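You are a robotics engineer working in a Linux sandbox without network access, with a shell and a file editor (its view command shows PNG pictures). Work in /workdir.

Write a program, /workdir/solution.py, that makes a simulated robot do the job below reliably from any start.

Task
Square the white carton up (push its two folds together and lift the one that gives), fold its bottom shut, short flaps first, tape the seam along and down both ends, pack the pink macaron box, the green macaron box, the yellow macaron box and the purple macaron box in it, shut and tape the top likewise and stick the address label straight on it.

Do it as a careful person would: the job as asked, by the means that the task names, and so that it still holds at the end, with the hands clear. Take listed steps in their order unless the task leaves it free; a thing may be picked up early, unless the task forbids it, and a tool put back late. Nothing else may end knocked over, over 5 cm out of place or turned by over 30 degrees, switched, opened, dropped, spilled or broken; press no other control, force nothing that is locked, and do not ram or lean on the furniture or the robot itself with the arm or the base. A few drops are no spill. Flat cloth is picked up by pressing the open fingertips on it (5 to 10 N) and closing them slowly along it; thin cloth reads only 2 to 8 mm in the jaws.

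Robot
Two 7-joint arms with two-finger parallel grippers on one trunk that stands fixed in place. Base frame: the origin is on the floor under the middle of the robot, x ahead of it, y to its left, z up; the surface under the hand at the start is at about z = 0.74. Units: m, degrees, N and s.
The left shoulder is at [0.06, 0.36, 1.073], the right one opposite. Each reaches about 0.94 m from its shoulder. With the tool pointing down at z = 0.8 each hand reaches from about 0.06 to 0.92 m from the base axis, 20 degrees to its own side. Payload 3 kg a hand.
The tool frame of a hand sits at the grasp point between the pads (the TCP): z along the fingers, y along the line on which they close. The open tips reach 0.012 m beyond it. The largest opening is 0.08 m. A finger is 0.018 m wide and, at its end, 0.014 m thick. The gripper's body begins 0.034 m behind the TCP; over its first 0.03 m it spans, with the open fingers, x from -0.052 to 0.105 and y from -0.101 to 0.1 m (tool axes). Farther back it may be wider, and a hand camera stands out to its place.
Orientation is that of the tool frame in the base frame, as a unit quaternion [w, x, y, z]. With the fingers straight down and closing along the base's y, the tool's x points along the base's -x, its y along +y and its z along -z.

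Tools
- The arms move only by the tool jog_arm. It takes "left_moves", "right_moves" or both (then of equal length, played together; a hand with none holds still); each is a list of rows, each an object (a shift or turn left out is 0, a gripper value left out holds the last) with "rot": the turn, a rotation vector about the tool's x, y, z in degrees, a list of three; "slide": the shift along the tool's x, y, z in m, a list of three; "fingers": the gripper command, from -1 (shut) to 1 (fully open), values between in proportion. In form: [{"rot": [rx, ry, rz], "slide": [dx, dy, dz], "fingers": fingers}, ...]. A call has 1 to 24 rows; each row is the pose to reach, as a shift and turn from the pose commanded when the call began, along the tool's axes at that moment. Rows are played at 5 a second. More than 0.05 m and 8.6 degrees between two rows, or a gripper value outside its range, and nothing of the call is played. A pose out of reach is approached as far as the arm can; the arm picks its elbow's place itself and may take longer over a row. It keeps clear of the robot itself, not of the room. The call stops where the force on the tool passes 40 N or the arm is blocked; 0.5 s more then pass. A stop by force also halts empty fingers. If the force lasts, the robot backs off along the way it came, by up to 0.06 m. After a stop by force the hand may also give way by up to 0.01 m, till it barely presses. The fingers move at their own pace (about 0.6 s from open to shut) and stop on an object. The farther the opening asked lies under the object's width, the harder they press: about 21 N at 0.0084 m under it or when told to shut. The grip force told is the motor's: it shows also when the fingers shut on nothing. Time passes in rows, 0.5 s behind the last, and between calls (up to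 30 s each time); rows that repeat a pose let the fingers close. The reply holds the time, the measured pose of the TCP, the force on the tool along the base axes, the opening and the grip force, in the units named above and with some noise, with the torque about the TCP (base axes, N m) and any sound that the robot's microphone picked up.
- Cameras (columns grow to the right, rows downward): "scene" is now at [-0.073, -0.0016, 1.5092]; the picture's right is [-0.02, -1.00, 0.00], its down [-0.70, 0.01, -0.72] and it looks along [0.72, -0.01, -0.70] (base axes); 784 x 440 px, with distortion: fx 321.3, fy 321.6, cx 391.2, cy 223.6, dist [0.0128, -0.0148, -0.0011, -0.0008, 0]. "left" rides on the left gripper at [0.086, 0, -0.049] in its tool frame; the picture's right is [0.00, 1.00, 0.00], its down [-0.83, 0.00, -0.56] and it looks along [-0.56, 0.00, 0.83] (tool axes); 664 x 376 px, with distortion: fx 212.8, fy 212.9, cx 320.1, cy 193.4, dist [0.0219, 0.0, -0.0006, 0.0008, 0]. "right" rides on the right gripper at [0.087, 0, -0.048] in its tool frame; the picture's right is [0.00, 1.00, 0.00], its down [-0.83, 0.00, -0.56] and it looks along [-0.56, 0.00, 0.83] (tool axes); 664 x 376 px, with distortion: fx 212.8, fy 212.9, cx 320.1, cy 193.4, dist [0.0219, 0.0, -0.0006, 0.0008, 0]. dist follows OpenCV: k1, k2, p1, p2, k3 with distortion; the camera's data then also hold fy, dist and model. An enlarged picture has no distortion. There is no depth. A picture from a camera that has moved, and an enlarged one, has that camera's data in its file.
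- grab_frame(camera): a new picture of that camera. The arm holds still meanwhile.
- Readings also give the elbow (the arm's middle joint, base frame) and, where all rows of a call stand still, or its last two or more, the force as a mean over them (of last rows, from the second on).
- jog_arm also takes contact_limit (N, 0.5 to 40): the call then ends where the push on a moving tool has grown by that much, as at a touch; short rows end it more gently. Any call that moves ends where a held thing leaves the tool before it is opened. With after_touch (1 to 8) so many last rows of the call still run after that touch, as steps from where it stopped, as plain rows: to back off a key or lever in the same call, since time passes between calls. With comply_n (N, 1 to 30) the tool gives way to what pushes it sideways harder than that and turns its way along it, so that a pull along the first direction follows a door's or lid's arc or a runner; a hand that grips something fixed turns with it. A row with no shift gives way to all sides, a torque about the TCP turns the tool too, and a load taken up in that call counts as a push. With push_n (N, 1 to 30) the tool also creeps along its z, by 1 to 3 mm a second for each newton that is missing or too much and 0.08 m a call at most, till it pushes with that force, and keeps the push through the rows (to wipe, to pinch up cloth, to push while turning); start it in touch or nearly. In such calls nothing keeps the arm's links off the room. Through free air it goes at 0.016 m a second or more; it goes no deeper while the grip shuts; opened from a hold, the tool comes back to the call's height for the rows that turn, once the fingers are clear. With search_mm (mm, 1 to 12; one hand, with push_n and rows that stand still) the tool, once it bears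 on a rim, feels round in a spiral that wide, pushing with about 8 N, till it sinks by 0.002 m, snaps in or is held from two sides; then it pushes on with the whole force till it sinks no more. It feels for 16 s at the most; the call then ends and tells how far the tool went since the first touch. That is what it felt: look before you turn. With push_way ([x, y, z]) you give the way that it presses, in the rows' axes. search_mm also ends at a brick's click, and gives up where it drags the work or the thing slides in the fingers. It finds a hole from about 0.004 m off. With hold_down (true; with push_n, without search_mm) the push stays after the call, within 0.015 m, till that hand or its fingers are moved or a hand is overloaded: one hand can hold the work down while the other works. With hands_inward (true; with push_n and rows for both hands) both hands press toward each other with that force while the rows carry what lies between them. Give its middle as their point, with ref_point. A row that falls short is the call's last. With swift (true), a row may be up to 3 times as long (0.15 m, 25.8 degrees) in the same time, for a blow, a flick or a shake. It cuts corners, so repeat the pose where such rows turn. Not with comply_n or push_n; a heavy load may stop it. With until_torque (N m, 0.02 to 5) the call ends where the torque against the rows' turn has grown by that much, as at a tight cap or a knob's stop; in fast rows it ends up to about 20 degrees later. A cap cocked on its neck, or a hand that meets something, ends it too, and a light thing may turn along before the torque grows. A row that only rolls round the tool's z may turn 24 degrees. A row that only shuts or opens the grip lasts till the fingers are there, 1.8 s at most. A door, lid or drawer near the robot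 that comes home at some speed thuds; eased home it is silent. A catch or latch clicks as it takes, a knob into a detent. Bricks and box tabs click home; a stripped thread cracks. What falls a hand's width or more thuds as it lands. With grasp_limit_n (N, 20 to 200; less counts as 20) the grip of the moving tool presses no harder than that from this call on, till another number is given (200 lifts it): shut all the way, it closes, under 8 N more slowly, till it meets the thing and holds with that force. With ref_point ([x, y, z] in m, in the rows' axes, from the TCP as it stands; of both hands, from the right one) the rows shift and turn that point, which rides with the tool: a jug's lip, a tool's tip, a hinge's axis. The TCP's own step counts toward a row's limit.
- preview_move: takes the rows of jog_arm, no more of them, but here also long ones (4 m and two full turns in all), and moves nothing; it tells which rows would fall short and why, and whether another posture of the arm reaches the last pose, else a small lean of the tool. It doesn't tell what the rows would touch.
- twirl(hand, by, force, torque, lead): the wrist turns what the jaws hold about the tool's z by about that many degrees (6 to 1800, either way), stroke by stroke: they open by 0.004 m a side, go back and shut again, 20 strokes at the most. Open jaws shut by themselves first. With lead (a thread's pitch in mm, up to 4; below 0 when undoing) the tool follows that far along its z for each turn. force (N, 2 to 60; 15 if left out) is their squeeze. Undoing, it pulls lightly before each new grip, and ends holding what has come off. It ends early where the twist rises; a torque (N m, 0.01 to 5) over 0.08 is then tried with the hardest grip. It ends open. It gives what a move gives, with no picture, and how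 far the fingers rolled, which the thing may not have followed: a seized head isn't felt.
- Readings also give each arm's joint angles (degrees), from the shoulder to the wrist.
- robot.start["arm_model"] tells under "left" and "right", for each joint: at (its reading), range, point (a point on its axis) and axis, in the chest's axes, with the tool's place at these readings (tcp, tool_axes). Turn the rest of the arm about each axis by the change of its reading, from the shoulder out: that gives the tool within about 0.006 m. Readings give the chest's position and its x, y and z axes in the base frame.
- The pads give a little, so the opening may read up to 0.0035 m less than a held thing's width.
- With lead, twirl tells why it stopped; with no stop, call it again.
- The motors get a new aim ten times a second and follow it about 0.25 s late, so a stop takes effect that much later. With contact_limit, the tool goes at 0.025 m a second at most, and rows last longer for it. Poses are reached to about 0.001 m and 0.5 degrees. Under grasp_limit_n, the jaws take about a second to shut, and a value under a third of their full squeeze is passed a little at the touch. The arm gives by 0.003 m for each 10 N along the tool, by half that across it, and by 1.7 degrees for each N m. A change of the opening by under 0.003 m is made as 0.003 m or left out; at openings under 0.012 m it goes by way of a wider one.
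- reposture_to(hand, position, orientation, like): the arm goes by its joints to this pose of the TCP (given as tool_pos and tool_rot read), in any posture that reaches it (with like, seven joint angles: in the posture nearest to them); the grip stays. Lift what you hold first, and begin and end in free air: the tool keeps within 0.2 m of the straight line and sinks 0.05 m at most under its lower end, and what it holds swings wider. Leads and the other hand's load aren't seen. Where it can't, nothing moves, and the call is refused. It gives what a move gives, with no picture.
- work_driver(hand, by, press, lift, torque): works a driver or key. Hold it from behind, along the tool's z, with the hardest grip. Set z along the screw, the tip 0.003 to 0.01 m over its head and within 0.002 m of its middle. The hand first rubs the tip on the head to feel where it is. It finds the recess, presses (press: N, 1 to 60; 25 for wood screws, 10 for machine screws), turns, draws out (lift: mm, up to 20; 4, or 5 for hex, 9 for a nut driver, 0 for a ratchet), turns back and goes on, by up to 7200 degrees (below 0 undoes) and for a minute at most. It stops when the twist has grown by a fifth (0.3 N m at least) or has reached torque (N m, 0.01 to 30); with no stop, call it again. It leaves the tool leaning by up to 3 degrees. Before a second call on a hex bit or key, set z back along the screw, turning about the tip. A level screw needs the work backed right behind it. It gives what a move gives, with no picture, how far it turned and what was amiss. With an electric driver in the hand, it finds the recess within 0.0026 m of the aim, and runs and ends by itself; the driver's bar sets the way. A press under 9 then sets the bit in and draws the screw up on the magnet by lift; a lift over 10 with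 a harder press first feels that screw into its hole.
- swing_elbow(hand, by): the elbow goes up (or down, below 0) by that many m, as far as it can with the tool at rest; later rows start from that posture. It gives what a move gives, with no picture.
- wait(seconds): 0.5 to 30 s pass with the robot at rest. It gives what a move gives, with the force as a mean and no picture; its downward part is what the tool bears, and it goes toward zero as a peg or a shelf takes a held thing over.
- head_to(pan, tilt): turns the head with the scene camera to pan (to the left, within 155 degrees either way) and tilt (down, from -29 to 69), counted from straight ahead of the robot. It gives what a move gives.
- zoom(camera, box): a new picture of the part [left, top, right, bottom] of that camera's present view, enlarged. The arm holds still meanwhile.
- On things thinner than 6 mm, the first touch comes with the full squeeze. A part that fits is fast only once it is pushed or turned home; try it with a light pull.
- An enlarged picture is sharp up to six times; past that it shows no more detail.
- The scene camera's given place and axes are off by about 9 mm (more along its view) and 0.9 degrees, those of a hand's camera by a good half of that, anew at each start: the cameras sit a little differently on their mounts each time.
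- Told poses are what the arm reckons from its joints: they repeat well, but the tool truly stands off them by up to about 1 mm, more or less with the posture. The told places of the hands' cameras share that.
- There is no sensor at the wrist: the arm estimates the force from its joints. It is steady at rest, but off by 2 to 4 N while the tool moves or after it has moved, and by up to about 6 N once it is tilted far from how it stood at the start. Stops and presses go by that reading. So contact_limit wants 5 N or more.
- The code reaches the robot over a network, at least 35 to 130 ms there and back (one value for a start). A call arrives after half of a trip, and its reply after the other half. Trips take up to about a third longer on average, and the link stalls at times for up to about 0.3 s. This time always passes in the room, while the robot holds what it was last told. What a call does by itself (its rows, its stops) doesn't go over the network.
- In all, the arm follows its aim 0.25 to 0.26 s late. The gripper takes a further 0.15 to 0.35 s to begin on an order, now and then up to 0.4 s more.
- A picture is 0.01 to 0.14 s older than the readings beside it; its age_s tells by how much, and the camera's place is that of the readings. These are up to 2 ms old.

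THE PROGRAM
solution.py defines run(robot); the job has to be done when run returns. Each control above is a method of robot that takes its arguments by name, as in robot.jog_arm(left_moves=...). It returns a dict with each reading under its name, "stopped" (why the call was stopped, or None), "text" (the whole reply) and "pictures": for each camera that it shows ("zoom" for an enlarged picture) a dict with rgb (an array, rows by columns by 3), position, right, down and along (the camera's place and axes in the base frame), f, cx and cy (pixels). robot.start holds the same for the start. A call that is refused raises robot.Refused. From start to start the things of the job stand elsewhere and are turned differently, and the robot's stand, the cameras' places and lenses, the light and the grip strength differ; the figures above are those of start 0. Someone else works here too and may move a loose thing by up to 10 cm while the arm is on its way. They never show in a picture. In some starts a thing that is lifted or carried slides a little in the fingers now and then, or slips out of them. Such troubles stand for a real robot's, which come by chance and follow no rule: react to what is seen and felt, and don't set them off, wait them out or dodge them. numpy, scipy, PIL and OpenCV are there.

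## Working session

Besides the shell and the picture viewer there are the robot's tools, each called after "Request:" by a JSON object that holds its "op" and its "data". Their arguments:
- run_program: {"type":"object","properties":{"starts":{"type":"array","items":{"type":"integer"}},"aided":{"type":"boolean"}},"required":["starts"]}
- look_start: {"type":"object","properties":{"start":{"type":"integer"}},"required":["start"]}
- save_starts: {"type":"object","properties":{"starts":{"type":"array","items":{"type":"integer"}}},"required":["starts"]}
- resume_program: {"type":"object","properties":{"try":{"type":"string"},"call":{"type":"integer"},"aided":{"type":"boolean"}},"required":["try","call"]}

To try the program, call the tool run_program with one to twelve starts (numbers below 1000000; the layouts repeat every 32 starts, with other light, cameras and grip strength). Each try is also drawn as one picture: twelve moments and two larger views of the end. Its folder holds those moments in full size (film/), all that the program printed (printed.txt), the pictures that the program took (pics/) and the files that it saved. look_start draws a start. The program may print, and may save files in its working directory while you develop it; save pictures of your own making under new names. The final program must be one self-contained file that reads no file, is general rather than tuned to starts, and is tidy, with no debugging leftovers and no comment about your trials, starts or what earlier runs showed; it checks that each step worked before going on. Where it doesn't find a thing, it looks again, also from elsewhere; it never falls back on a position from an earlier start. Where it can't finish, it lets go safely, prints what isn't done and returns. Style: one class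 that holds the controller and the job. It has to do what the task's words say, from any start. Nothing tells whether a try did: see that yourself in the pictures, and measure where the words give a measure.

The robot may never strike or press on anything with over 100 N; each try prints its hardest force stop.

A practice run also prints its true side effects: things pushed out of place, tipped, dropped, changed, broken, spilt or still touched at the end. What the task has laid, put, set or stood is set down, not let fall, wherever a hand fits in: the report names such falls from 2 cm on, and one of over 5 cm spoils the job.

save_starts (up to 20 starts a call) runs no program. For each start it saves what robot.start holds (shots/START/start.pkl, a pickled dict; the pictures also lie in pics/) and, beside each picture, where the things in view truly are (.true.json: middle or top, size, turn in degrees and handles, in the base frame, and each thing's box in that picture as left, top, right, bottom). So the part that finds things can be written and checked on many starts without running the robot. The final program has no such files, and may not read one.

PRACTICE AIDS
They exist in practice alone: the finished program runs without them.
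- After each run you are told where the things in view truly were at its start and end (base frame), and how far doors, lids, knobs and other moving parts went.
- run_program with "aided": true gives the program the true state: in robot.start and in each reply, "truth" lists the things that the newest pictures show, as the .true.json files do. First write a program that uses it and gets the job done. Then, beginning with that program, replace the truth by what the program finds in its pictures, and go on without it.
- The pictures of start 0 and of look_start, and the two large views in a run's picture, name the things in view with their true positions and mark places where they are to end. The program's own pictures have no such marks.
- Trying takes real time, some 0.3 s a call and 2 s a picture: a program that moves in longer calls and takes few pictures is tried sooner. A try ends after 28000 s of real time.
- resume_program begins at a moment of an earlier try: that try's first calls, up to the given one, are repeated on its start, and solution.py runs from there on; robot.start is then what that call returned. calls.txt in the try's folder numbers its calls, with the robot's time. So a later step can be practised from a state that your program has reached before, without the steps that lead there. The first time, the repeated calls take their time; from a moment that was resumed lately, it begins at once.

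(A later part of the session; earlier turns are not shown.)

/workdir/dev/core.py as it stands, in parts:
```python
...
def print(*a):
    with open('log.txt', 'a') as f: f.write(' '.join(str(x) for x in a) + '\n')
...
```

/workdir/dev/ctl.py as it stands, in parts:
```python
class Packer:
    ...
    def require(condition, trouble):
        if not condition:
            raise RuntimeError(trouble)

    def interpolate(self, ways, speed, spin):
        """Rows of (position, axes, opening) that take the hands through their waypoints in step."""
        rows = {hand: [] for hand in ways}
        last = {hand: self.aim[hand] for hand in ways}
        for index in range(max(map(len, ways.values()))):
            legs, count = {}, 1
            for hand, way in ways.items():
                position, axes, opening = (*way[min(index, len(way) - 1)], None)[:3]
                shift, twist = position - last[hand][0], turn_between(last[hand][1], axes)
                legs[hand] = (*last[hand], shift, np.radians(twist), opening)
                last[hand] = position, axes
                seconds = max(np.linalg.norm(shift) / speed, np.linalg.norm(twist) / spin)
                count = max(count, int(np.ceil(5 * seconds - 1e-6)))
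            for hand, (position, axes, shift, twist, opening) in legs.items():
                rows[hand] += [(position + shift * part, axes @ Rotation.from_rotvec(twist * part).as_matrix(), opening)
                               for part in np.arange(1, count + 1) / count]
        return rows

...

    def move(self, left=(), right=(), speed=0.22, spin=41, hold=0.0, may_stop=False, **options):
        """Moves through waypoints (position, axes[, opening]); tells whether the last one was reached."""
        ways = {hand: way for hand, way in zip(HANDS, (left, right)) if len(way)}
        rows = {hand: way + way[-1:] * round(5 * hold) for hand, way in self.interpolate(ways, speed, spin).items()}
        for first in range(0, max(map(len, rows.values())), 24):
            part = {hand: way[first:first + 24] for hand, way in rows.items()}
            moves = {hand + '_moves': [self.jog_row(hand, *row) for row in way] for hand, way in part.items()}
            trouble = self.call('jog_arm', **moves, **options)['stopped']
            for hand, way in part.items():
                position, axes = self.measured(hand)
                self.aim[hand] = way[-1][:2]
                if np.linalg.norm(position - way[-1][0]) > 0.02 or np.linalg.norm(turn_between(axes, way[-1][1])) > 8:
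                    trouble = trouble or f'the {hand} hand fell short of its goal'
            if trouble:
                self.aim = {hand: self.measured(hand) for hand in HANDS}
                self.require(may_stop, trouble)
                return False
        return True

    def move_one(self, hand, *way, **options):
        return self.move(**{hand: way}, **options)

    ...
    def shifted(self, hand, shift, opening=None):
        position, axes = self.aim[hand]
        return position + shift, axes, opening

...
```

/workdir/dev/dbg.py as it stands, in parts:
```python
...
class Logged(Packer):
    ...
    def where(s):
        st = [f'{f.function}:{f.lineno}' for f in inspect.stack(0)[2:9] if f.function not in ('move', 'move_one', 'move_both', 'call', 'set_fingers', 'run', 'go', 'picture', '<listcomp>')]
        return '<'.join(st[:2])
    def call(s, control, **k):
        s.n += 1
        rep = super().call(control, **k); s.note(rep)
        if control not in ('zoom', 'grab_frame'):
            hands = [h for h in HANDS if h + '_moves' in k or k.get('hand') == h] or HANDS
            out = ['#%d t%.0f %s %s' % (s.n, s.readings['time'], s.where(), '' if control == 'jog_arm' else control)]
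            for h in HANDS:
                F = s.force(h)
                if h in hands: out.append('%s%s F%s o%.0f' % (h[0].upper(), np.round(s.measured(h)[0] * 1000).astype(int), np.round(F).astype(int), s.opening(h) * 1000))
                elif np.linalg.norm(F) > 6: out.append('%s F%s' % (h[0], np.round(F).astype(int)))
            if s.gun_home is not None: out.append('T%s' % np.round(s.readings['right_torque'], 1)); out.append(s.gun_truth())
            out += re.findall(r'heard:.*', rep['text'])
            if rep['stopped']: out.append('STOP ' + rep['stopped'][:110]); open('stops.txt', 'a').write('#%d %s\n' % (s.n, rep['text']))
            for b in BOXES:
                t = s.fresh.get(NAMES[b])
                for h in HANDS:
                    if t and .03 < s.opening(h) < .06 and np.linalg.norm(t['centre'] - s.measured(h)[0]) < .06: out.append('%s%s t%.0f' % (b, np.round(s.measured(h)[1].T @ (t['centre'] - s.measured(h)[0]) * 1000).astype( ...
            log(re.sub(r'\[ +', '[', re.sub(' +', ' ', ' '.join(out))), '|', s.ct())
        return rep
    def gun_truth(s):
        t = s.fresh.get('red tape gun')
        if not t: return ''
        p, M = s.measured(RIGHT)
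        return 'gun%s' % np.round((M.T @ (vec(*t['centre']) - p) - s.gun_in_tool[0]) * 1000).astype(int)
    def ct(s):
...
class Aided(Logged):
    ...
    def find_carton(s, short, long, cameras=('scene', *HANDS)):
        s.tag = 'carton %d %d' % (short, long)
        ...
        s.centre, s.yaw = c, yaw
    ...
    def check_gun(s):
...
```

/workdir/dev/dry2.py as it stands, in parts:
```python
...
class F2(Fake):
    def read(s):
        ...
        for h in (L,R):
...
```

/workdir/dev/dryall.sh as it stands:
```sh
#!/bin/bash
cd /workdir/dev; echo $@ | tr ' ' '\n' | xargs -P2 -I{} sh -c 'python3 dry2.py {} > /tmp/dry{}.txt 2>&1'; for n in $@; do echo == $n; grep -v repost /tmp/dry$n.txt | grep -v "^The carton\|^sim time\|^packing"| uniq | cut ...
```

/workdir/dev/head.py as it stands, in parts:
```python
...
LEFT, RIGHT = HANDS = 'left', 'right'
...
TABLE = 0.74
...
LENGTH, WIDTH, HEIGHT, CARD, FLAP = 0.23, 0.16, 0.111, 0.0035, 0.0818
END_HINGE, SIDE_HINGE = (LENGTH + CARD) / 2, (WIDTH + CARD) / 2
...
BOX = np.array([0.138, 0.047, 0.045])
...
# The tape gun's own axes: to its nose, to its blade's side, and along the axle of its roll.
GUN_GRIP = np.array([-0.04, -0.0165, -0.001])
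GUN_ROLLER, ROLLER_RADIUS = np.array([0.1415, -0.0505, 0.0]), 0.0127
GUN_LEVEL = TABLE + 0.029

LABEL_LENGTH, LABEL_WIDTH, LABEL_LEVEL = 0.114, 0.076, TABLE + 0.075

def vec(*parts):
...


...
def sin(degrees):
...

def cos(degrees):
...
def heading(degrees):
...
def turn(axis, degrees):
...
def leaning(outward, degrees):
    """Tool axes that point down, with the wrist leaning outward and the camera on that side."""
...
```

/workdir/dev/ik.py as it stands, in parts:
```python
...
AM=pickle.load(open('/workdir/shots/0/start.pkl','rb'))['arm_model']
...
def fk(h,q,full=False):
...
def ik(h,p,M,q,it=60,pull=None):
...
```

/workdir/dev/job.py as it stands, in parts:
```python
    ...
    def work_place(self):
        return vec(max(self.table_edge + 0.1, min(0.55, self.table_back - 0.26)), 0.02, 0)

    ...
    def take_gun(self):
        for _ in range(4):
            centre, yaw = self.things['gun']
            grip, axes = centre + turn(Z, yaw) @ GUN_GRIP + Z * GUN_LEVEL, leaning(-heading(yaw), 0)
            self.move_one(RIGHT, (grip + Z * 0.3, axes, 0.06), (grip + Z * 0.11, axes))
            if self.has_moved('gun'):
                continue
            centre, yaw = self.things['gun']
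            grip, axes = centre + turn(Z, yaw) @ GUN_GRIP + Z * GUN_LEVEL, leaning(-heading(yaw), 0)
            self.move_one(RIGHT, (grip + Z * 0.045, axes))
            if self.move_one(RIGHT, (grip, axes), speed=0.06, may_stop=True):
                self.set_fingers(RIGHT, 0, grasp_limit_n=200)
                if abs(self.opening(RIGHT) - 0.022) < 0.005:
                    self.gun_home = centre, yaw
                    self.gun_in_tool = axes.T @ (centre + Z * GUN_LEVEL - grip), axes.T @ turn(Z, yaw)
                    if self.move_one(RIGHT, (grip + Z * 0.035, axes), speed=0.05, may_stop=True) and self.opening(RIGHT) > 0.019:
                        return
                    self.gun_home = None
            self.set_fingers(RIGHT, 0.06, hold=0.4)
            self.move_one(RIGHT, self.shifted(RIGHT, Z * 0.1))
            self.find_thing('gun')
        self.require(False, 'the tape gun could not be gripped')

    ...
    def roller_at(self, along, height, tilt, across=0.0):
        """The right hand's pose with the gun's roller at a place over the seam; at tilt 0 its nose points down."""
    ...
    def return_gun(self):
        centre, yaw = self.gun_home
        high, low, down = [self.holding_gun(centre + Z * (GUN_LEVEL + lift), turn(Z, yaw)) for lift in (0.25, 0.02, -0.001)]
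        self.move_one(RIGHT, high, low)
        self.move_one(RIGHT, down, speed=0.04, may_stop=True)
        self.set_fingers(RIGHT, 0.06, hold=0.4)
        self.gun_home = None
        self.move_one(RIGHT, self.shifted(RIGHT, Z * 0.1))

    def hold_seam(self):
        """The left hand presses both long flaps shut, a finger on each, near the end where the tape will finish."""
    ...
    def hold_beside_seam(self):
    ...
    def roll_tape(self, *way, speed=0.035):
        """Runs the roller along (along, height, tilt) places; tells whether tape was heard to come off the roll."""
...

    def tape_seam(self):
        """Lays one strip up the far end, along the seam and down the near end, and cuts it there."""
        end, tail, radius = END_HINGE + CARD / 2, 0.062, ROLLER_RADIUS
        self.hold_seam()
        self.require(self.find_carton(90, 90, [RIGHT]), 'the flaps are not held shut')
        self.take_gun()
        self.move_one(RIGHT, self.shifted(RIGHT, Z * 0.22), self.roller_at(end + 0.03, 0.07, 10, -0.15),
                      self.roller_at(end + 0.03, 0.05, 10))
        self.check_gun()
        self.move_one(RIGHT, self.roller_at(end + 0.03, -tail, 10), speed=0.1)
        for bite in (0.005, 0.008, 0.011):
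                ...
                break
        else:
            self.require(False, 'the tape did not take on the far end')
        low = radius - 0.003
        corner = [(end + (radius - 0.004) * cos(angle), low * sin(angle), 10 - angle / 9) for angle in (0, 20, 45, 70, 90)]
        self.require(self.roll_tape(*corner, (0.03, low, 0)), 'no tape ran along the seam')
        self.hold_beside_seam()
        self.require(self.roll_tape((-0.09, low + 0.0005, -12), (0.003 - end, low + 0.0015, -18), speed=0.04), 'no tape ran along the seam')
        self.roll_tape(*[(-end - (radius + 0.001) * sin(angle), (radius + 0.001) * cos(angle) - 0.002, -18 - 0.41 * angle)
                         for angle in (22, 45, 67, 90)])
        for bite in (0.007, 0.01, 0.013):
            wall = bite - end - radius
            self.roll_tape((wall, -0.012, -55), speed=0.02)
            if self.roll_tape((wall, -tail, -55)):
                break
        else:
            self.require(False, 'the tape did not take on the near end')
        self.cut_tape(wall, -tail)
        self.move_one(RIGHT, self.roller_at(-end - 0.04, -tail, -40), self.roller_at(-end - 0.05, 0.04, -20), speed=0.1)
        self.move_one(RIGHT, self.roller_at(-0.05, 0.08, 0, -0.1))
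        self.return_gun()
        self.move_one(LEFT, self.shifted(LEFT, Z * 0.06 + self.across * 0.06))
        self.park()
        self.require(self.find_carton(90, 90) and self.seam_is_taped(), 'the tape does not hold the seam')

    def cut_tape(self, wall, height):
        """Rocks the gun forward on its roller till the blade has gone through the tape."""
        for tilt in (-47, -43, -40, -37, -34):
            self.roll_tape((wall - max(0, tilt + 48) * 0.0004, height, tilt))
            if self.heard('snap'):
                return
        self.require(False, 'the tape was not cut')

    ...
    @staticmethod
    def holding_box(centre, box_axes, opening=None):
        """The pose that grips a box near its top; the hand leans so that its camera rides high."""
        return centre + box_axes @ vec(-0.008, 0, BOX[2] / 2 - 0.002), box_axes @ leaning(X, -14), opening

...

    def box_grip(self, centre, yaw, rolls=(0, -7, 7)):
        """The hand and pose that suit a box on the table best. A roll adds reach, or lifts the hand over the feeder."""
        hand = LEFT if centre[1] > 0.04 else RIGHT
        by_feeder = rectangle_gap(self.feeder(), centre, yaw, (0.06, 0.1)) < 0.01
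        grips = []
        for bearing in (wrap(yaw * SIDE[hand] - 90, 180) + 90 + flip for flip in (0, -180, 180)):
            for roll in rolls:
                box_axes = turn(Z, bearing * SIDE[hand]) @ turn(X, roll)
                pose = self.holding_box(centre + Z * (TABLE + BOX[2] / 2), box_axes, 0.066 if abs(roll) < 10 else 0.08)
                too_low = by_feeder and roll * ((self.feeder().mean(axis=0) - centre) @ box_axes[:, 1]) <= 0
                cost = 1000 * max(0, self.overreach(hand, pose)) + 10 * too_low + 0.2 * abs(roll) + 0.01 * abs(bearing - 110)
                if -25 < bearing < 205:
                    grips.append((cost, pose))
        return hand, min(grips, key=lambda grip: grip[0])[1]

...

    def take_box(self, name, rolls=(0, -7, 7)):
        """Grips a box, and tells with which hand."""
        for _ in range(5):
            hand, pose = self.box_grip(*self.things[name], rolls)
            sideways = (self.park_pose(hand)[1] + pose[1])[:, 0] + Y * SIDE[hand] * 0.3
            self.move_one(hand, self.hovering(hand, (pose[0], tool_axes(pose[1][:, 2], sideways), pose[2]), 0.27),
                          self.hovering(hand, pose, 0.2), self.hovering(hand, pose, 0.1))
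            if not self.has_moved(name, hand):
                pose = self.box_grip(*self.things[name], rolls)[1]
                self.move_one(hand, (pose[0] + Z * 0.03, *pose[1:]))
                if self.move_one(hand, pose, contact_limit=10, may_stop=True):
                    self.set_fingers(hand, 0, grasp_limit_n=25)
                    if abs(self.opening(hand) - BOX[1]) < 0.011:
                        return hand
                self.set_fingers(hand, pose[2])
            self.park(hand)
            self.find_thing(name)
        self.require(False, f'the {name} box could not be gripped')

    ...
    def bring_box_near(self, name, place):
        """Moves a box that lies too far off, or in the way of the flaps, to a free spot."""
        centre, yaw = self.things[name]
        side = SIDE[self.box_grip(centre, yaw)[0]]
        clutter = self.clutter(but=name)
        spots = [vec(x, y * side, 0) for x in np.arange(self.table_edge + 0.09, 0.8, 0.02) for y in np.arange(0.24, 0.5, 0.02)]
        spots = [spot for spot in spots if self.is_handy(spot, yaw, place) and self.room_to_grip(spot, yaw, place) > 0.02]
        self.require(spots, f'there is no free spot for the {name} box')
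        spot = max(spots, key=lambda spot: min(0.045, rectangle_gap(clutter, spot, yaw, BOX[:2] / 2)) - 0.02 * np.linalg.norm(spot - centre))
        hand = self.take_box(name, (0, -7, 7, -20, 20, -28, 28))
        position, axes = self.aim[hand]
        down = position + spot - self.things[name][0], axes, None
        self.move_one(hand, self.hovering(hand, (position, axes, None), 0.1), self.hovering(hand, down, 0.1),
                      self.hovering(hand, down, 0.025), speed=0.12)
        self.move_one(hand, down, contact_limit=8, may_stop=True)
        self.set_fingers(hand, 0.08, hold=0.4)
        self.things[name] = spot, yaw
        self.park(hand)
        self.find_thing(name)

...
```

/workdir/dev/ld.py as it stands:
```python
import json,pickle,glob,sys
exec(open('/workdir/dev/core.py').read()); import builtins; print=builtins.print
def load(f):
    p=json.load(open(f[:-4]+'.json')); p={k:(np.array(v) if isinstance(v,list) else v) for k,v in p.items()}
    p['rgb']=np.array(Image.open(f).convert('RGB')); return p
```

```bash
cd /workdir/dev; python3 - <<'E'
s=open('job.py').read()
s=s.replace("leaning(-heading(yaw), 0)\n","leaning(-heading(yaw), 14)\n")
s=s.replace("min(0.55, self.table_back - 0.26)","min(0.55, self.table_back - 0.3)")
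a=s.index("        end, tail, radius = END_HINGE"); b=s.index("        self.move_one(RIGHT, self.roller_at(-0.05, 0.08, 0, -0.1))")
s=s[:a]+'''        end, radius = END_HINGE + CARD / 2, ROLLER_RADIUS
        self.hold_seam()
        self.require(self.find_carton(90, 90, [RIGHT]), 'the flaps are not held shut')
        self.take_gun()
        self.move_one(RIGHT, self.shifted(RIGHT, Z * 0.2), self.roller_at(end, 0.07, 15, -0.15), speed=0.15, spin=30)
        self.move_one(RIGHT, self.roller_at(end + 0.025, 0.05, 15), speed=0.15)
        self.check_gun()
        self.move_one(RIGHT, self.roller_at(end + 0.025, 0, 30), self.roller_at(end + 0.022, -TAIL, 30), speed=0.08)
        bite = self.press_on_end(1, -TAIL, 30)
        self.require(self.roll_tape((end + radius - bite, -0.008, 30)), 'no tape ran up the far end')
        low = radius - 0.003
        corner = [(end + (radius - 0.004) * cos(angle), low * sin(angle), 30 - angle / 6) for angle in (0, 20, 45, 70, 90)]
        self.require(self.roll_tape(*corner, (0.03, low, 0)), 'no tape ran along the seam')
        self.hold_beside_seam()
        self.require(self.roll_tape((-0.09, low + 0.0005, -12), (0.003 - end, low + 0.0015, -18), speed=0.04), 'no tape ran along the seam')
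        self.roll_tape(*[(-end - (radius + 0.001) * sin(angle), (radius + 0.001) * cos(angle) - 0.002, -18 - 0.47 * angle)
                         for angle in (22, 45, 67, 90)], (-end - radius, -0.012, -60))
        wall = self.press_on_end(-1, -0.012, -60) - end - radius
        self.require(self.roll_tape((wall, -TAIL, -60)), 'no tape ran down the near end')
        self.cut_tape(wall, -TAIL)
        self.move_one(RIGHT, self.roller_at(-end - 0.04, -TAIL, -40), self.roller_at(-end - 0.05, 0.04, -20), speed=0.1)
'''+s[b:]
s=s.replace('''    def tape_seam(self):''','''    def press_on_end(self, side, height, tilt):
        """Presses the roller on an end wall, harder and harder till the tape takes; tells how deep it then bites."""
        for bite in np.arange(0.0, 0.02, 0.0015):
            if self.roll_tape((side * (END_HINGE + CARD / 2 + ROLLER_RADIUS - bite), height, tilt), speed=0.02):
                bite += 0.002
                self.roll_tape((side * (END_HINGE + CARD / 2 + ROLLER_RADIUS - bite), height, tilt), speed=0.02)
                return bite
        self.require(False, 'the tape did not take on the end wall')

    def tape_seam(self):''')
s=s.replace("for tilt in (-47, -43, -40, -37, -34):","for tilt in (-47, -43, -40, -37, -34, -31):")
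s=s.replace('''    def holding_box(centre, box_axes, opening=None):''','''    def holding_box(centre, box_axes, opening=None, depth=0.002):''').replace("vec(-0.008, 0, BOX[2] / 2 - 0.002)","vec(-0.008, 0, BOX[2] / 2 - depth)")
s=s.replace("def box_grip(self, centre, yaw, rolls=(0, -7, 7)):","def box_grip(self, centre, yaw, rolls=(0, -7, 7), depth=0.002):").replace("0.066 if abs(roll) < 10 else 0.08)","0.066 if abs(roll) < 10 else 0.08, depth)")
s=s.replace("def take_box(self, name, rolls=(0, -7, 7)):","def take_box(self, name, *grip):").replace("*self.things[name], rolls)","*self.things[name], *grip)")
s=s.replace("self.take_box(name, (0, -7, 7, -20, 20, -28, 28))","self.take_box(name, (0, -7, 7, -20, 20, -28, 28), 0.016)")
open('job.py','w').write(s)
s=open('head.py').read()
s=s.replace("GUN_LEVEL = TABLE + 0.029\n","GUN_LEVEL = TABLE + 0.029\nTAIL = 0.052  # how far the tape runs down an end wall: just short of half-way\n")
open('head.py','w').write(s)
s=open('dbg.py').read()
s=s.replace("""            hands = [h for h in HANDS if h""","""            open('full.txt', 'a').write('#%d %s\\n%s\\n' % (s.n, s.where(), rep['text']))
            hands = [h for h in HANDS if h""")
s=s.replace("""out.append(s.gun_truth())""","""out.append(s.gun_truth())""")
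s=s.replace("""        return 'gun%s' % np.round((M.T @ (vec(*t['centre']) - p) - s.gun_in_tool[0]) * 1000).astype(int)""",
"""        return 'g%.0f gun%s t%s' % (s.readings['right_gripper_force'], np.round((M.T @ (vec(*t['centre']) - p) - s.gun_in_tool[0]) * 1000).astype(int), t.get('tilt'))""")
open('dbg.py','w').write(s)
E
./mk.py Aided; ./dryall.sh 0 2 4 10 12 14
```

```text
== 0
2 roll_tape:557<tape_seam:586 !! call 76 clear (0.088, 0, 24, 0) r err 0.049 lim (0, 5) low 0.955 q[-16 -46  80 151 164  47 -11]
2 roll_tape:557<tape_seam:586 !! call 77 clear (0.152, 0, 28, 12) r err 0.006 lim (0, 5) low 0.945 q[-18 -46  82 151 164  49 -11]
2 let_go:826<<module>:40 !! call 78 clear (0.122, 9, 28, 0) r err 0.000 lim (2, 5) low 0.955 q[ -9 -51  67 148 147  42   5]
Stopped because the right hand fell short of its goal. Not done: tape the bottom; turn the carton upright; pack the boxes; fold the top shut; tape the top; stick the label on
== 2
2 roll_tape:557<tape_seam:586 !! call 74 clear (0.089, 0, 24, 0) r err 0.057 lim (0, 5) low 0.953 q[  4 -70  81 163 164  46  12]
2 let_go:826<<module>:40 !! call 75 clear (0.138, 9, 28, 0) r err 0.000 lim (2, 5) low 0.963 q[ 10 -67  63 159 142  40  20]
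Stopped because the right hand fell short of its goal. Not done: tape the bottom; turn the carton upright; pack the boxes; fold the top shut; tape the top; stick the label on
== 4
2 roll_tape:557<tape_seam:586 !! call 75 clear (0.088, 0, 24, 0) r err 0.051 lim (0, 5) low 0.955 q[-15 -41  78 151 164  47 -16]
2 roll_tape:557<tape_seam:586 !! call 76 clear (0.153, 0, 28, 12) r err 0.006 lim (0, 5) low 0.946 q[-17 -41  80 151 164  48 -16]
2 let_go:826<<module>:40 !! call 77 clear (0.124, 9, 28, 0) r err 0.000 lim (1, 5) low 0.956 q[ -8 -48  66 148 148  41   2]
Stopped because the right hand fell short of its goal. Not done: tape the bottom; turn the carton upright; pack the boxes; fold the top shut; tape the top; stick the label on
== 10
relocated purple (array([ 0.782, -0.38 ,  0.   ]), -86.0)
2 roll_tape:557<tape_seam:586 !! call 83 clear (0.088, 0, 24, 0) r err 0.028 lim (0, 5) low 0.958 q[  2 -41  66 160 164  49 -17]
2 roll_tape:557<tape_seam:586 !! call 84 clear (0.166, 0, 27, 12) r err 0.006 lim (0, 5) low 0.949 q[  1 -38  66 160 164  50 -20]
2 roll_tape:557<press_on_end:563 !! call 85 clear (0.166, 0, 27, 12) r err 0.000 lim (0, 5) low 0.949 q[  2 -38  66 160 164  50 -20]
2 roll_tape:557<press_on_end:565 !! call 86 clear (0.165, 0, 27, 12) r err 0.000 lim (0, 5) low 0.949 q[  2 -37  65 160 164  50 -21]
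2 roll_tape:557<tape_seam:589 !! call 87 clear (0.167, 0, 27, 12) r err 0.021 lim (0, 5) low 0.907 q[  1 -23  63 160 164  54 -37]
== 12
2 roll_tape:557<tape_seam:586 !! call 74 clear (0.089, 0, 24, 0) r err 0.028 lim (0, 5) low 0.958 q[ -1 -48  71 161 164  51 -10]
2 roll_tape:557<tape_seam:586 !! call 75 clear (0.161, 0, 27, 12) r err 0.007 lim (0, 5) low 0.948 q[ -1 -44  71 161 164  51 -13]
2 roll_tape:557<press_on_end:563 !! call 76 clear (0.162, 0, 27, 12) r err 0.000 lim (0, 5) low 0.948 q[ -1 -44  70 161 164  51 -14]
2 roll_tape:557<press_on_end:565 !! call 77 clear (0.161, 0, 27, 12) r err 0.000 lim (0, 5) low 0.948 q[ -1 -42  69 161 164  51 -15]
2 roll_tape:557<tape_seam:589 !! call 78 clear (0.163, 0, 27, 12) r err 0.023 lim (0, 5) low 0.906 q[ -1 -26  67 161 164  54 -33]
2 let_go:826<<module>:40 !! call 79 clear (0.149, 9, 28, 12) r err 0.000 lim (1, 5) low 0.916 q[ 14 -39  51 158 151  42 -15]
== 14
2 roll_tape:557<tape_seam:586 !! call 74 clear (0.089, 0, 24, 0) r err 0.036 lim (0, 5) low 0.957 q[  1 -49  71 161 164  50  -8]
2 roll_tape:557<tape_seam:586 !! call 75 clear (0.163, 0, 27, 12) r err 0.007 lim (0, 5) low 0.947 q[  0 -47  72 161 164  50 -11]
2 roll_tape:557<press_on_end:563 !! call 76 clear (0.164, 0, 27, 12) r err 0.000 lim (0, 5) low 0.947 q[  0 -46  71 161 164  50 -12]
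2 roll_tape:557<press_on_end:565 !! call 77 clear (0.163, 0, 27, 12) r err 0.000 lim (0, 5) low 0.947 q[  0 -45  71 161 164  50 -13]
2 roll_tape:557<tape_seam:589 !! call 78 clear (0.165, 0, 27, 12) r err 0.027 lim (0, 5) low 0.904 q[  0 -29  68 162 164  53 -31]
2 let_go:826<<module>:40 !! call 79 clear (0.154, 9, 28, 12) r err 0.000 lim (1, 5) low 0.914 q[ 15 -41  51 159 150  41 -14]
```

```bash
cd /workdir/dev; cat > t5.py <<'E'
exec(open('ik.py').read()); exec(open('head.py').read().split('"""\n',1)[1])
def pose(c,yaw,beta,along,height,tilt,rim):
    a,b=heading(yaw),heading(yaw+90); G=turn(b,tilt)@np.column_stack([-Z,a,-b])
    cen=c+a*along+Z*(rim+height)-G@GUN_ROLLER
    return cen+G@GUN_GRIP, G@leaning(-X,beta)
lo,hi=np.array(AM[R]['range']).T
def family(p,M,q0):
    q,e,ea,pts=ik(R,p,M,q0,it=80); out=[]
    for sgn in (1,-1):
        qq=q.copy(); last=None
        for k in range(22):
            P,Mc,pts,axs=fk(R,qq,True); J=np.vstack([np.cross(axs,P-pts).T,.3*axs.T]); n=np.linalg.svd(J)[2][-1]
            n=n*(np.sign(n@last) if last is not None else sgn*np.sign(n[2])); last=n
            qq,e,ea,pts=ik(R,p,M,qq+n*10,it=7)
            if e+ea/200<.002: out.append((np.minimum(qq-lo,hi-qq).min(),qq.round(),pts[3].round(2)))
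    return max(out,key=lambda o:o[0]) if out else (-1,None,None)
for x in (.51,.6):
  for yaw in (-17,-5,8):
    for beta in (0,15):
        m=family(*pose(vec(x,.02,0),yaw,beta,-.13,-.012,-58,.933),[5,-10,40,150,150,60,-30])
        f=family(*pose(vec(x,.02,0),yaw,beta,.14,-.05,30,.855),[-3,40,22,89,99,58,76])
        print(x,yaw,beta,'near %.0f'%m[0],m[1],m[2],'far %.0f'%f[0],f[1])
E
python3 t5.py
```

```text
0.51 -17 0 near -1 None None far 52 [  0.  45.  15.  93. 105.  64.  67.]
0.51 -17 15 near -1 None None far 39 [ 5. 44. 10. 89. 90. 61. 80.]
0.51 -5 0 near 14 [123. -59. -77. 160. 148.  29. -89.] [ 0.27 -0.54  1.25] far 42 [ 5. 54. 13. 77. 94. 70. 77.]
0.51 -5 15 near -1 None None far 31 [18. 54. -5. 71. 89. 75. 88.]
0.51 8 0 near 11 [116. -88. -78. 161. 119.  -2. -75.] [ 0.27 -0.61  1.1 ] far 31 [14. 67.  6. 55. 90. 80. 88.]
0.51 8 15 near 10 [109. -64. -69. 164. 151.  13. -90.] [ 0.22 -0.59  1.24] far 20 [ 22.  72. -14.  41.  91.  88.  99.]
0.6 -17 0 near 10 [127. -23. -76. 149. 154.  48. -63.] [ 0.19 -0.4   1.37] far 38 [  8.  60.   4.  65. 104.  66.  81.]
0.6 -17 15 near -1 None None far 25 [11. 62. -1. 58. 89. 67. 94.]
0.6 -5 0 near 26 [126. -67. -83. 148. 134.  18. -83.] [ 0.29 -0.54  1.21] far -1 None
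0.6 -5 15 near 15 [ 41. -17.  10. 157. 149.  47. -37.] [ 0.04 -0.36  1.4 ] far -1 None
0.6 8 0 near 16 [104. -45. -74. 158.  90.  40. -32.] [ 0.19 -0.54  1.31] far -1 None
0.6 8 15 near 23 [115. -71. -77. 151. 138.   3. -86.] [ 0.26 -0.59  1.19] far -1 None
```

```bash
cd /workdir/dev; python3 - <<'E'
s=open('job.py').read()
s=s.replace("leaning(-heading(yaw), 14)\n","leaning(-heading(yaw), 0)\n")
s=s.replace("min(0.55, self.table_back - 0.3)","min(0.55, self.table_back - 0.26)")
s=s.replace("""        self.move_one(RIGHT, self.shifted(RIGHT, Z * 0.2), self.roller_at(end, 0.07, 15, -0.15), speed=0.15, spin=30)
        self.move_one(RIGHT, self.roller_at(end + 0.025, 0.05, 15), speed=0.15)
""","""        self.move_one(RIGHT, self.shifted(RIGHT, Z * 0.19), speed=0.07, gently=True)
        self.move_one(RIGHT, self.roller_at(end, 0.07, 10, -0.15), self.roller_at(end + 0.025, 0.05, 10), speed=0.08, spin=24, gently=True)
""")
s=s.replace("""        self.move_one(RIGHT, self.roller_at(end + 0.025, 0, 30), self.roller_at(end + 0.022, -TAIL, 30), speed=0.08)
        bite = self.press_on_end(1, -TAIL, 30)
        self.require(self.roll_tape((end + radius - bite, -0.008, 30)), 'no tape ran up the far end')
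""","""        tilt = np.interp(self.table_back - self.centre[0], [0.26, 0.305], [10, 30])
        self.move_one(RIGHT, self.roller_at(end + 0.025, 0, tilt), self.roller_at(end + 0.022, -TAIL, tilt), speed=0.08)
        bite = self.press_on_end(1, -TAIL, tilt)
        self.roll_tape((end + radius - bite, -0.008, tilt))
""")
s=s.replace("low * sin(angle), 30 - angle / 6)","low * sin(angle), tilt * (1 - angle / 180))")
s=s.replace("-18 - 0.47 * angle","-18 - 0.41 * angle").replace(", -60)",", -55)")
s=s.replace("self.require(self.roll_tape((wall, -TAIL, -55)), 'no tape ran down the near end')","self.roll_tape((wall, -TAIL, -55))")
s=s.replace("""        self.move_one(RIGHT, high, low)
""","""        self.move_one(RIGHT, high, low, speed=0.1, spin=28, gently=True)
""")
open('job.py','w').write(s)
s=open('ctl.py').read()
s=s.replace("def interpolate(self, ways, speed, spin):","def interpolate(self, ways, speed, spin, gently):")
s=s.replace("""            for hand, (position, axes, shift, twist, opening) in legs.items():
""","""            parts = np.arange(1, count + 1) / count
            if gently:
                parts = (1 - np.cos(np.pi * parts)) / 2
            for hand, (position, axes, shift, twist, opening) in legs.items():
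""").replace("for part in np.arange(1, count + 1) / count]","for part in parts]")
s=s.replace("hold=0.0, may_stop=False, **options):","hold=0.0, gently=False, may_stop=False, **options):").replace("self.interpolate(ways, speed, spin).items()","self.interpolate(ways, speed, spin, gently).items()")
open('ctl.py','w').write(s)
s=open('head.py').read()
s=s.replace("np.array([-0.04, -0.0165, -0.001])","np.array([-0.037, -0.0165, -0.001])")
open('head.py','w').write(s)
E
./mk.py Aided last=2; ./dryall.sh 0 12
```

```text
== 0
== 12
```

Request:
{"op": "run_program", "data": {"starts": [0,13,4,10], "aided": true}}

```text
start 0: the program ran to its end; ended at 236 s after 134 calls; force stops 0; side effects: none; picture: runs/027_start0/film.png
truly, at the start (base frame, m): white carton middle [0.615, 0.119, 0.742], turned -71.0 degrees; pink macaron box middle [0.623, 0.31, 0.762], turned -176.0 degrees; white carton inside top [0.568, 0.103, 0.823], turned -71.0 degrees; green macaron box middle [0.604, 0.462, 0.762], turned -57.0 degrees; yellow macaron box middle [0.685, -0.491, 0.762], turned -63.0 degrees; purple macaron box middle [0.852, -0.442, 0.762], turned 114.0 degrees; address label middle [0.795, 0.37, 0.815], turned -111.0 degrees; white carton back bottom flap middle [0.575, -0.063, 0.751], turned to 0.0 degrees (shut 90.0, open 0.0); red tape gun middle [0.677, -0.237, 0.769], turned -3.0 degrees; white carton back wall middle [0.667, -0.032, 0.751], turned to 178.0 degrees (shut 90.0, open 0.0); white carton front bottom flap middle [0.524, 0.088, 0.742], turned to 0.0 degrees (shut 90.0, open 0.0); white carton left bottom flap middle [0.517, 0.123, 0.748], turned to 0.0 degrees (shut 90.0, open 0.0); white carton back top flap middle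 [0.758, -0.002, 0.751], turned to 0.0 degrees (shut 90.0, open 0.0); rose topped shell middle [0.62, 0.755, 0.76], turned -90.0 degrees; shell saucer middle [0.62, 0.755, 0.742], turned -90.0 degrees; white carton left wall middle [0.604, 0.152, 0.748], turned to 2.0 degrees (shut 90.0, open 0.0)
truly, at the end (base frame, m): white carton middle [0.634, 0.095, 0.876], turned 164.0 degrees; pink macaron box middle [0.623, 0.31, 0.762], turned -176.0 degrees; white carton inside top [0.611, 0.016, 0.926], turned 164.0 degrees; green macaron box middle [0.604, 0.462, 0.762], turned -57.0 degrees; yellow macaron box middle [0.685, -0.491, 0.762], turned -63.0 degrees; purple macaron box middle [0.852, -0.442, 0.762], turned 114.0 degrees; address label middle [0.795, 0.37, 0.815], turned -111.0 degrees; white carton front bottom flap middle [0.623, 0.055, 0.932], turned to 90.2 degrees (shut 90.0, open 0.0); white carton right bottom flap middle [0.534, 0.036, 0.928], turned to 89.9 degrees (shut 90.0, open 0.0); white carton back bottom flap middle [0.594, -0.022, 0.932], turned to 90.0 degrees (shut 90.0, open 0.0); white carton back wall middle [0.583, -0.061, 0.876], turned to 92.4 degrees (shut 90.0, open 0.0); white carton right wall middle [0.496, 0.049, 0.876], turned to 87.6 degrees (shut 90.0, open 0.0); white carton left bottom flap middle [0.682, -0.003, 0.928], turned to 89.9 degrees (shut 90.0, open 0.0); red tape gun middle [0.681, -0.237, 0.769], turned -3.0 degrees; white carton left wall middle [0.72, -0.015, 0.876], turned to 87.6 degrees (shut 90.0, open 0.0); white carton back top flap middle [0.583, -0.06, 0.78], turned to 1.2 degrees (shut 90.0, open 0.0)
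truly, parts that move: white carton back bottom flap turns from 90 (shut) to 0 (open) degrees: 0 at the start, -79.3 to 90.4 on the way, 90 at the end; white carton back wall turns from 90 (shut) to 0 (open) degrees: 178 at the start, 54.8 to 178 on the way, 92.4 at the end; white carton front bottom flap turns from 90 (shut) to 0 (open) degrees: 0 at the start, -78.7 to 90.3 on the way, 90.2 at the end; white carton left bottom flap turns from 90 (shut) to 0 (open) degrees: 0 at the start, 0 to 116.9 on the way, 89.9 at the end; white carton back top flap turns from 90 (shut) to 0 (open) degrees: 0 at the start, -0.4 to 2.8 on the way, 1.2 at the end; white carton left wall turns from 90 (shut) to 0 (open) degrees: 2 at the start, 2 to 125.2 on the way, 87.6 at the end; white carton left top flap turns from 90 (shut) to 0 (open) degrees: 0 at the start, 0 to 0 on the way, 0 at the end; white carton front top flap turns from 90 (shut) to 0 (open) degrees: 0 at the start, -0.2 to 1.4 on the way, 1.4 at the end
Stopped because the tape did not take on the end wall. Not done: tape the bottom

start 13: the program ran to its end; ended at 242 s after 137 calls; force stops 0; side effects: none; picture: runs/027_start13/film.png
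truly, at the start (base frame, m): white carton middle [0.695, 0.13, 0.742], turned -90.0 degrees; pink macaron box middle [0.796, 0.456, 0.762], turned -3.0 degrees; white carton inside top [0.645, 0.13, 0.823], turned -90.0 degrees; green macaron box middle [0.658, 0.355, 0.762], turned -176.0 degrees; yellow macaron box middle [0.835, -0.44, 0.762], turned -38.0 degrees; purple macaron box middle [0.728, -0.408, 0.762], turned 88.0 degrees; address label middle [0.805, 0.35, 0.815], turned -90.0 degrees; red tape gun middle [0.714, -0.251, 0.769], turned 2.0 degrees; white carton right bottom flap middle [0.603, -0.065, 0.745], turned to -0.0 degrees (shut 90.0, open 0.0); white carton back bottom flap middle [0.599, -0.03, 0.751], turned to 0.0 degrees (shut 90.0, open 0.0); white carton left bottom flap middle [0.602, 0.165, 0.748], turned to 0.0 degrees (shut 90.0, open 0.0); white carton right wall middle [0.695, -0.065, 0.745], turned to 2.0 degrees (shut 90.0, open 0.0); white carton back wall middle [0.695, -0.03, 0.751], turned to 178.0 degrees (shut 90.0, open 0.0); white carton front bottom flap middle [0.599, 0.13, 0.742], turned to 0.0 degrees (shut 90.0, open 0.0); white carton left wall middle [0.695, 0.165, 0.748], turned to 2.0 degrees (shut 90.0, open 0.0); white carton back top flap middle [0.791, -0.03, 0.751], turned to 0.0 degrees (shut 90.0, open 0.0)
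truly, at the end (base frame, m): white carton middle [0.625, 0.098, 0.876], turned 163.0 degrees; pink macaron box middle [0.796, 0.456, 0.762], turned -3.0 degrees; white carton inside top [0.601, 0.019, 0.926], turned 163.0 degrees; green macaron box middle [0.658, 0.355, 0.762], turned -176.0 degrees; yellow macaron box middle [0.835, -0.44, 0.762], turned -38.0 degrees; purple macaron box middle [0.728, -0.408, 0.762], turned 88.0 degrees; address label middle [0.805, 0.35, 0.815], turned -90.0 degrees; white carton front bottom flap middle [0.613, 0.059, 0.932], turned to 90.2 degrees (shut 90.0, open 0.0); white carton right bottom flap middle [0.527, 0.041, 0.928], turned to 89.9 degrees (shut 90.0, open 0.0); white carton back bottom flap middle [0.587, -0.019, 0.932], turned to 90.0 degrees (shut 90.0, open 0.0); white carton back wall middle [0.575, -0.058, 0.876], turned to 91.1 degrees (shut 90.0, open 0.0); white carton right wall middle [0.488, 0.053, 0.876], turned to 88.9 degrees (shut 90.0, open 0.0); white carton left bottom flap middle [0.673, -0.001, 0.928], turned to 89.9 degrees (shut 90.0, open 0.0); white carton front top flap middle [0.624, 0.097, 0.78], turned to 1.4 degrees (shut 90.0, open 0.0); white carton left wall middle [0.712, -0.014, 0.876], turned to 88.9 degrees (shut 90.0, open 0.0); red tape gun middle [0.714, -0.251, 0.769], turned 2.0 degrees
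truly, parts that move: white carton right bottom flap turns from 90 (shut) to 0 (open) degrees: -0 at the start, -0 to 120.3 on the way, 89.9 at the end; white carton back bottom flap turns from 90 (shut) to 0 (open) degrees: 0 at the start, -78.6 to 90.4 on the way, 90 at the end; white carton left bottom flap turns from 90 (shut) to 0 (open) degrees: 0 at the start, 0 to 121.5 on the way, 89.9 at the end; white carton right wall turns from 90 (shut) to 0 (open) degrees: 2 at the start, 2 to 125.8 on the way, 88.9 at the end; white carton back wall turns from 90 (shut) to 0 (open) degrees: 178 at the start, 54.2 to 178 on the way, 91.1 at the end; white carton front bottom flap turns from 90 (shut) to 0 (open) degrees: 0 at the start, -78.1 to 90.3 on the way, 90.2 at the end; white carton left wall turns from 90 (shut) to 0 (open) degrees: 2 at the start, 2 to 125.8 on the way, 88.9 at the end; white carton back top flap turns from 90 (shut) to 0 (open) degrees: 0 at the start, 0 to 2.5 on the way, 1.9 at the end
The carton is packed, taped and labelled.

start 4: the program ran to its end; ended at 225 s after 126 calls; force stops 0; side effects: pc carton front bottom is still touched; pc gun is still touched; picture: runs/027_start4/film.png
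truly, at the start (base frame, m): pink macaron box middle [0.572, 0.343, 0.762], turned 4.0 degrees; white carton inside top [0.567, 0.128, 0.823], turned -90.0 degrees; green macaron box middle [0.593, 0.518, 0.762], turned 108.0 degrees; yellow macaron box middle [0.556, -0.385, 0.762], turned 76.0 degrees; purple macaron box middle [0.749, -0.423, 0.762], turned 172.0 degrees; address label middle [0.752, 0.393, 0.815], turned -67.0 degrees; red tape gun middle [0.748, -0.202, 0.769], turned -3.0 degrees; white carton left bottom flap middle [0.525, 0.163, 0.748], turned to 0.0 degrees (shut 90.0, open 0.0); white carton back wall middle [0.617, -0.032, 0.751], turned to 178.0 degrees (shut 90.0, open 0.0); white carton right bottom flap middle [0.524, -0.067, 0.745], turned to -0.0 degrees (shut 90.0, open 0.0); white carton back bottom flap middle [0.521, -0.032, 0.751], turned to 0.0 degrees (shut 90.0, open 0.0); white carton back top flap middle [0.713, -0.032, 0.751], turned to 0.0 degrees (shut 90.0, open 0.0); white carton front bottom flap middle [0.521, 0.128, 0.742], turned to 0.0 degrees (shut 90.0, open 0.0); white carton left wall middle [0.617, 0.163, 0.748], turned to 2.0 degrees (shut 90.0, open 0.0); white carton left top flap middle [0.709, 0.163, 0.748], turned to 0.0 degrees (shut 90.0, open 0.0); white carton front top flap middle [0.713, 0.128, 0.742], turned to 0.0 degrees (shut 90.0, open 0.0)
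truly, at the end (base frame, m): pink macaron box middle [0.572, 0.343, 0.762], turned 4.0 degrees; white carton inside top [0.597, 0.019, 0.926], turned 164.0 degrees; green macaron box middle [0.593, 0.518, 0.762], turned 108.0 degrees; yellow macaron box middle [0.556, -0.385, 0.762], turned 76.0 degrees; purple macaron box middle [0.749, -0.423, 0.762], turned 172.0 degrees; address label middle [0.752, 0.393, 0.815], turned -67.0 degrees; white carton front bottom flap middle [0.609, 0.059, 0.932], turned to 90.2 degrees (shut 90.0, open 0.0); red tape gun middle [0.564, -0.075, 1.255], turned 48.0 degrees; white carton left bottom flap middle [0.668, 0.0, 0.928], turned to 90.0 degrees (shut 90.0, open 0.0); white carton right bottom flap middle [0.52, 0.04, 0.928], turned to 90.0 degrees (shut 90.0, open 0.0); white carton back bottom flap middle [0.579, -0.018, 0.932], turned to 90.1 degrees (shut 90.0, open 0.0); white carton right wall middle [0.482, 0.053, 0.876], turned to 87.6 degrees (shut 90.0, open 0.0); white carton left wall middle [0.706, -0.013, 0.876], turned to 87.6 degrees (shut 90.0, open 0.0); white carton back wall middle [0.568, -0.057, 0.876], turned to 92.4 degrees (shut 90.0, open 0.0); white carton front top flap middle [0.62, 0.097, 0.78], turned to 1.2 degrees (shut 90.0, open 0.0); white carton right top flap middle [0.482, 0.053, 0.784], turned to 0.1 degrees (shut 90.0, open 0.0)
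truly, parts that move: white carton left bottom flap turns from 90 (shut) to 0 (open) degrees: 0 at the start, 0 to 121 on the way, 90 at the end; white carton back wall turns from 90 (shut) to 0 (open) degrees: 178 at the start, 53.9 to 178 on the way, 92.4 at the end; white carton right bottom flap turns from 90 (shut) to 0 (open) degrees: -0 at the start, -0 to 120.3 on the way, 90 at the end; white carton back bottom flap turns from 90 (shut) to 0 (open) degrees: 0 at the start, -78.2 to 90.3 on the way, 90.1 at the end; white carton back top flap turns from 90 (shut) to 0 (open) degrees: 0 at the start, 0 to 1.9 on the way, 1.2 at the end; white carton front bottom flap turns from 90 (shut) to 0 (open) degrees: 0 at the start, -78.4 to 90.3 on the way, 90.2 at the end; white carton left wall turns from 90 (shut) to 0 (open) degrees: 2 at the start, 2 to 126.1 on the way, 87.6 at the end; white carton left top flap turns from 90 (shut) to 0 (open) degrees: 0 at the start, 0 to 0 on the way, 0 at the end
The hands could not go clear: row 11 steps farther than a row can; nothing moved
Stopped because row 11 steps farther than a row can; nothing moved. Not done: tape the bottom

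start 10: the program ran to its end; ended at 77 s after 52 calls; force stops 0; side effects: none; picture: runs/027_start10/film.png
truly, at the start (base frame, m): white carton middle [0.645, 0.18, 0.742], turned -90.0 degrees; pink macaron box middle [0.64, 0.382, 0.762], turned -63.0 degrees; white carton inside top [0.595, 0.18, 0.823], turned -90.0 degrees; green macaron box middle [0.566, 0.515, 0.762], turned -15.0 degrees; yellow macaron box middle [0.591, -0.398, 0.762], turned 63.0 degrees; purple macaron box middle [0.851, -0.033, 0.762], turned -86.0 degrees; address label middle [0.755, 0.4, 0.815], turned -90.0 degrees; white carton back bottom flap middle [0.549, 0.02, 0.751], turned to 0.0 degrees (shut 90.0, open 0.0); white carton back wall middle [0.645, 0.02, 0.751], turned to 178.0 degrees (shut 90.0, open 0.0); white carton left bottom flap middle [0.553, 0.215, 0.748], turned to 0.0 degrees (shut 90.0, open 0.0); red tape gun middle [0.664, -0.201, 0.769], turned 2.0 degrees; label feeder middle [0.781, 0.4, 0.777], turned -90.0 degrees; white carton left wall middle [0.645, 0.215, 0.748], turned to 2.0 degrees (shut 90.0, open 0.0); white carton front bottom flap middle [0.549, 0.18, 0.742], turned to 0.0 degrees (shut 90.0, open 0.0); white carton back top flap middle [0.741, 0.02, 0.751], turned to 0.0 degrees (shut 90.0, open 0.0); white carton left top flap middle [0.737, 0.215, 0.748], turned to 0.0 degrees (shut 90.0, open 0.0)
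truly, at the end (base frame, m): white carton middle [0.645, 0.18, 0.742], turned -90.0 degrees; pink macaron box middle [0.64, 0.382, 0.762], turned -63.0 degrees; white carton inside top [0.595, 0.18, 0.823], turned -90.0 degrees; green macaron box middle [0.566, 0.515, 0.762], turned -15.0 degrees; yellow macaron box middle [0.591, -0.398, 0.762], turned 63.0 degrees; purple macaron box middle [0.851, -0.033, 0.762], turned -86.0 degrees; address label middle [0.755, 0.4, 0.815], turned -90.0 degrees; white carton left bottom flap middle [0.553, 0.215, 0.748], turned to 0.0 degrees (shut 90.0, open 0.0); red tape gun middle [0.664, -0.201, 0.769], turned 2.0 degrees; white carton front bottom flap middle [0.549, 0.18, 0.742], turned to 0.0 degrees (shut 90.0, open 0.0); white carton left wall middle [0.645, 0.215, 0.748], turned to 2.0 degrees (shut 90.0, open 0.0); white carton left top flap middle [0.737, 0.215, 0.748], turned to 0.0 degrees (shut 90.0, open 0.0); label feeder middle [0.781, 0.4, 0.777], turned -90.0 degrees; white carton front top flap middle [0.741, 0.18, 0.742], turned to 0.0 degrees (shut 90.0, open 0.0)
truly, parts that move: white carton back bottom flap turns from 90 (shut) to 0 (open) degrees: 0 at the start, 0 to 0 on the way, 0 at the end; white carton back wall turns from 90 (shut) to 0 (open) degrees: 178 at the start, 178 to 178 on the way, 178 at the end; white carton left bottom flap turns from 90 (shut) to 0 (open) degrees: 0 at the start, 0 to 0 on the way, 0 at the end; white carton left wall turns from 90 (shut) to 0 (open) degrees: 2 at the start, 2 to 2 on the way, 2 at the end; white carton front bottom flap turns from 90 (shut) to 0 (open) degrees: 0 at the start, 0 to 0 on the way, 0 at the end; white carton back top flap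 turns from 90 (shut) to 0 (open) degrees: 0 at the start, 0 to 0 on the way, 0 at the end; white carton left top flap turns from 90 (shut) to 0 (open) degrees: 0 at the start, 0 to 0 on the way, 0 at the end; white carton front top flap turns from 90 (shut) to 0 (open) degrees: 0 at the start, 0 to 0 on the way, 0 at the end
Stopped because the purple box could not be gripped. Not done: square the carton up; fold its bottom shut; tape the bottom
```

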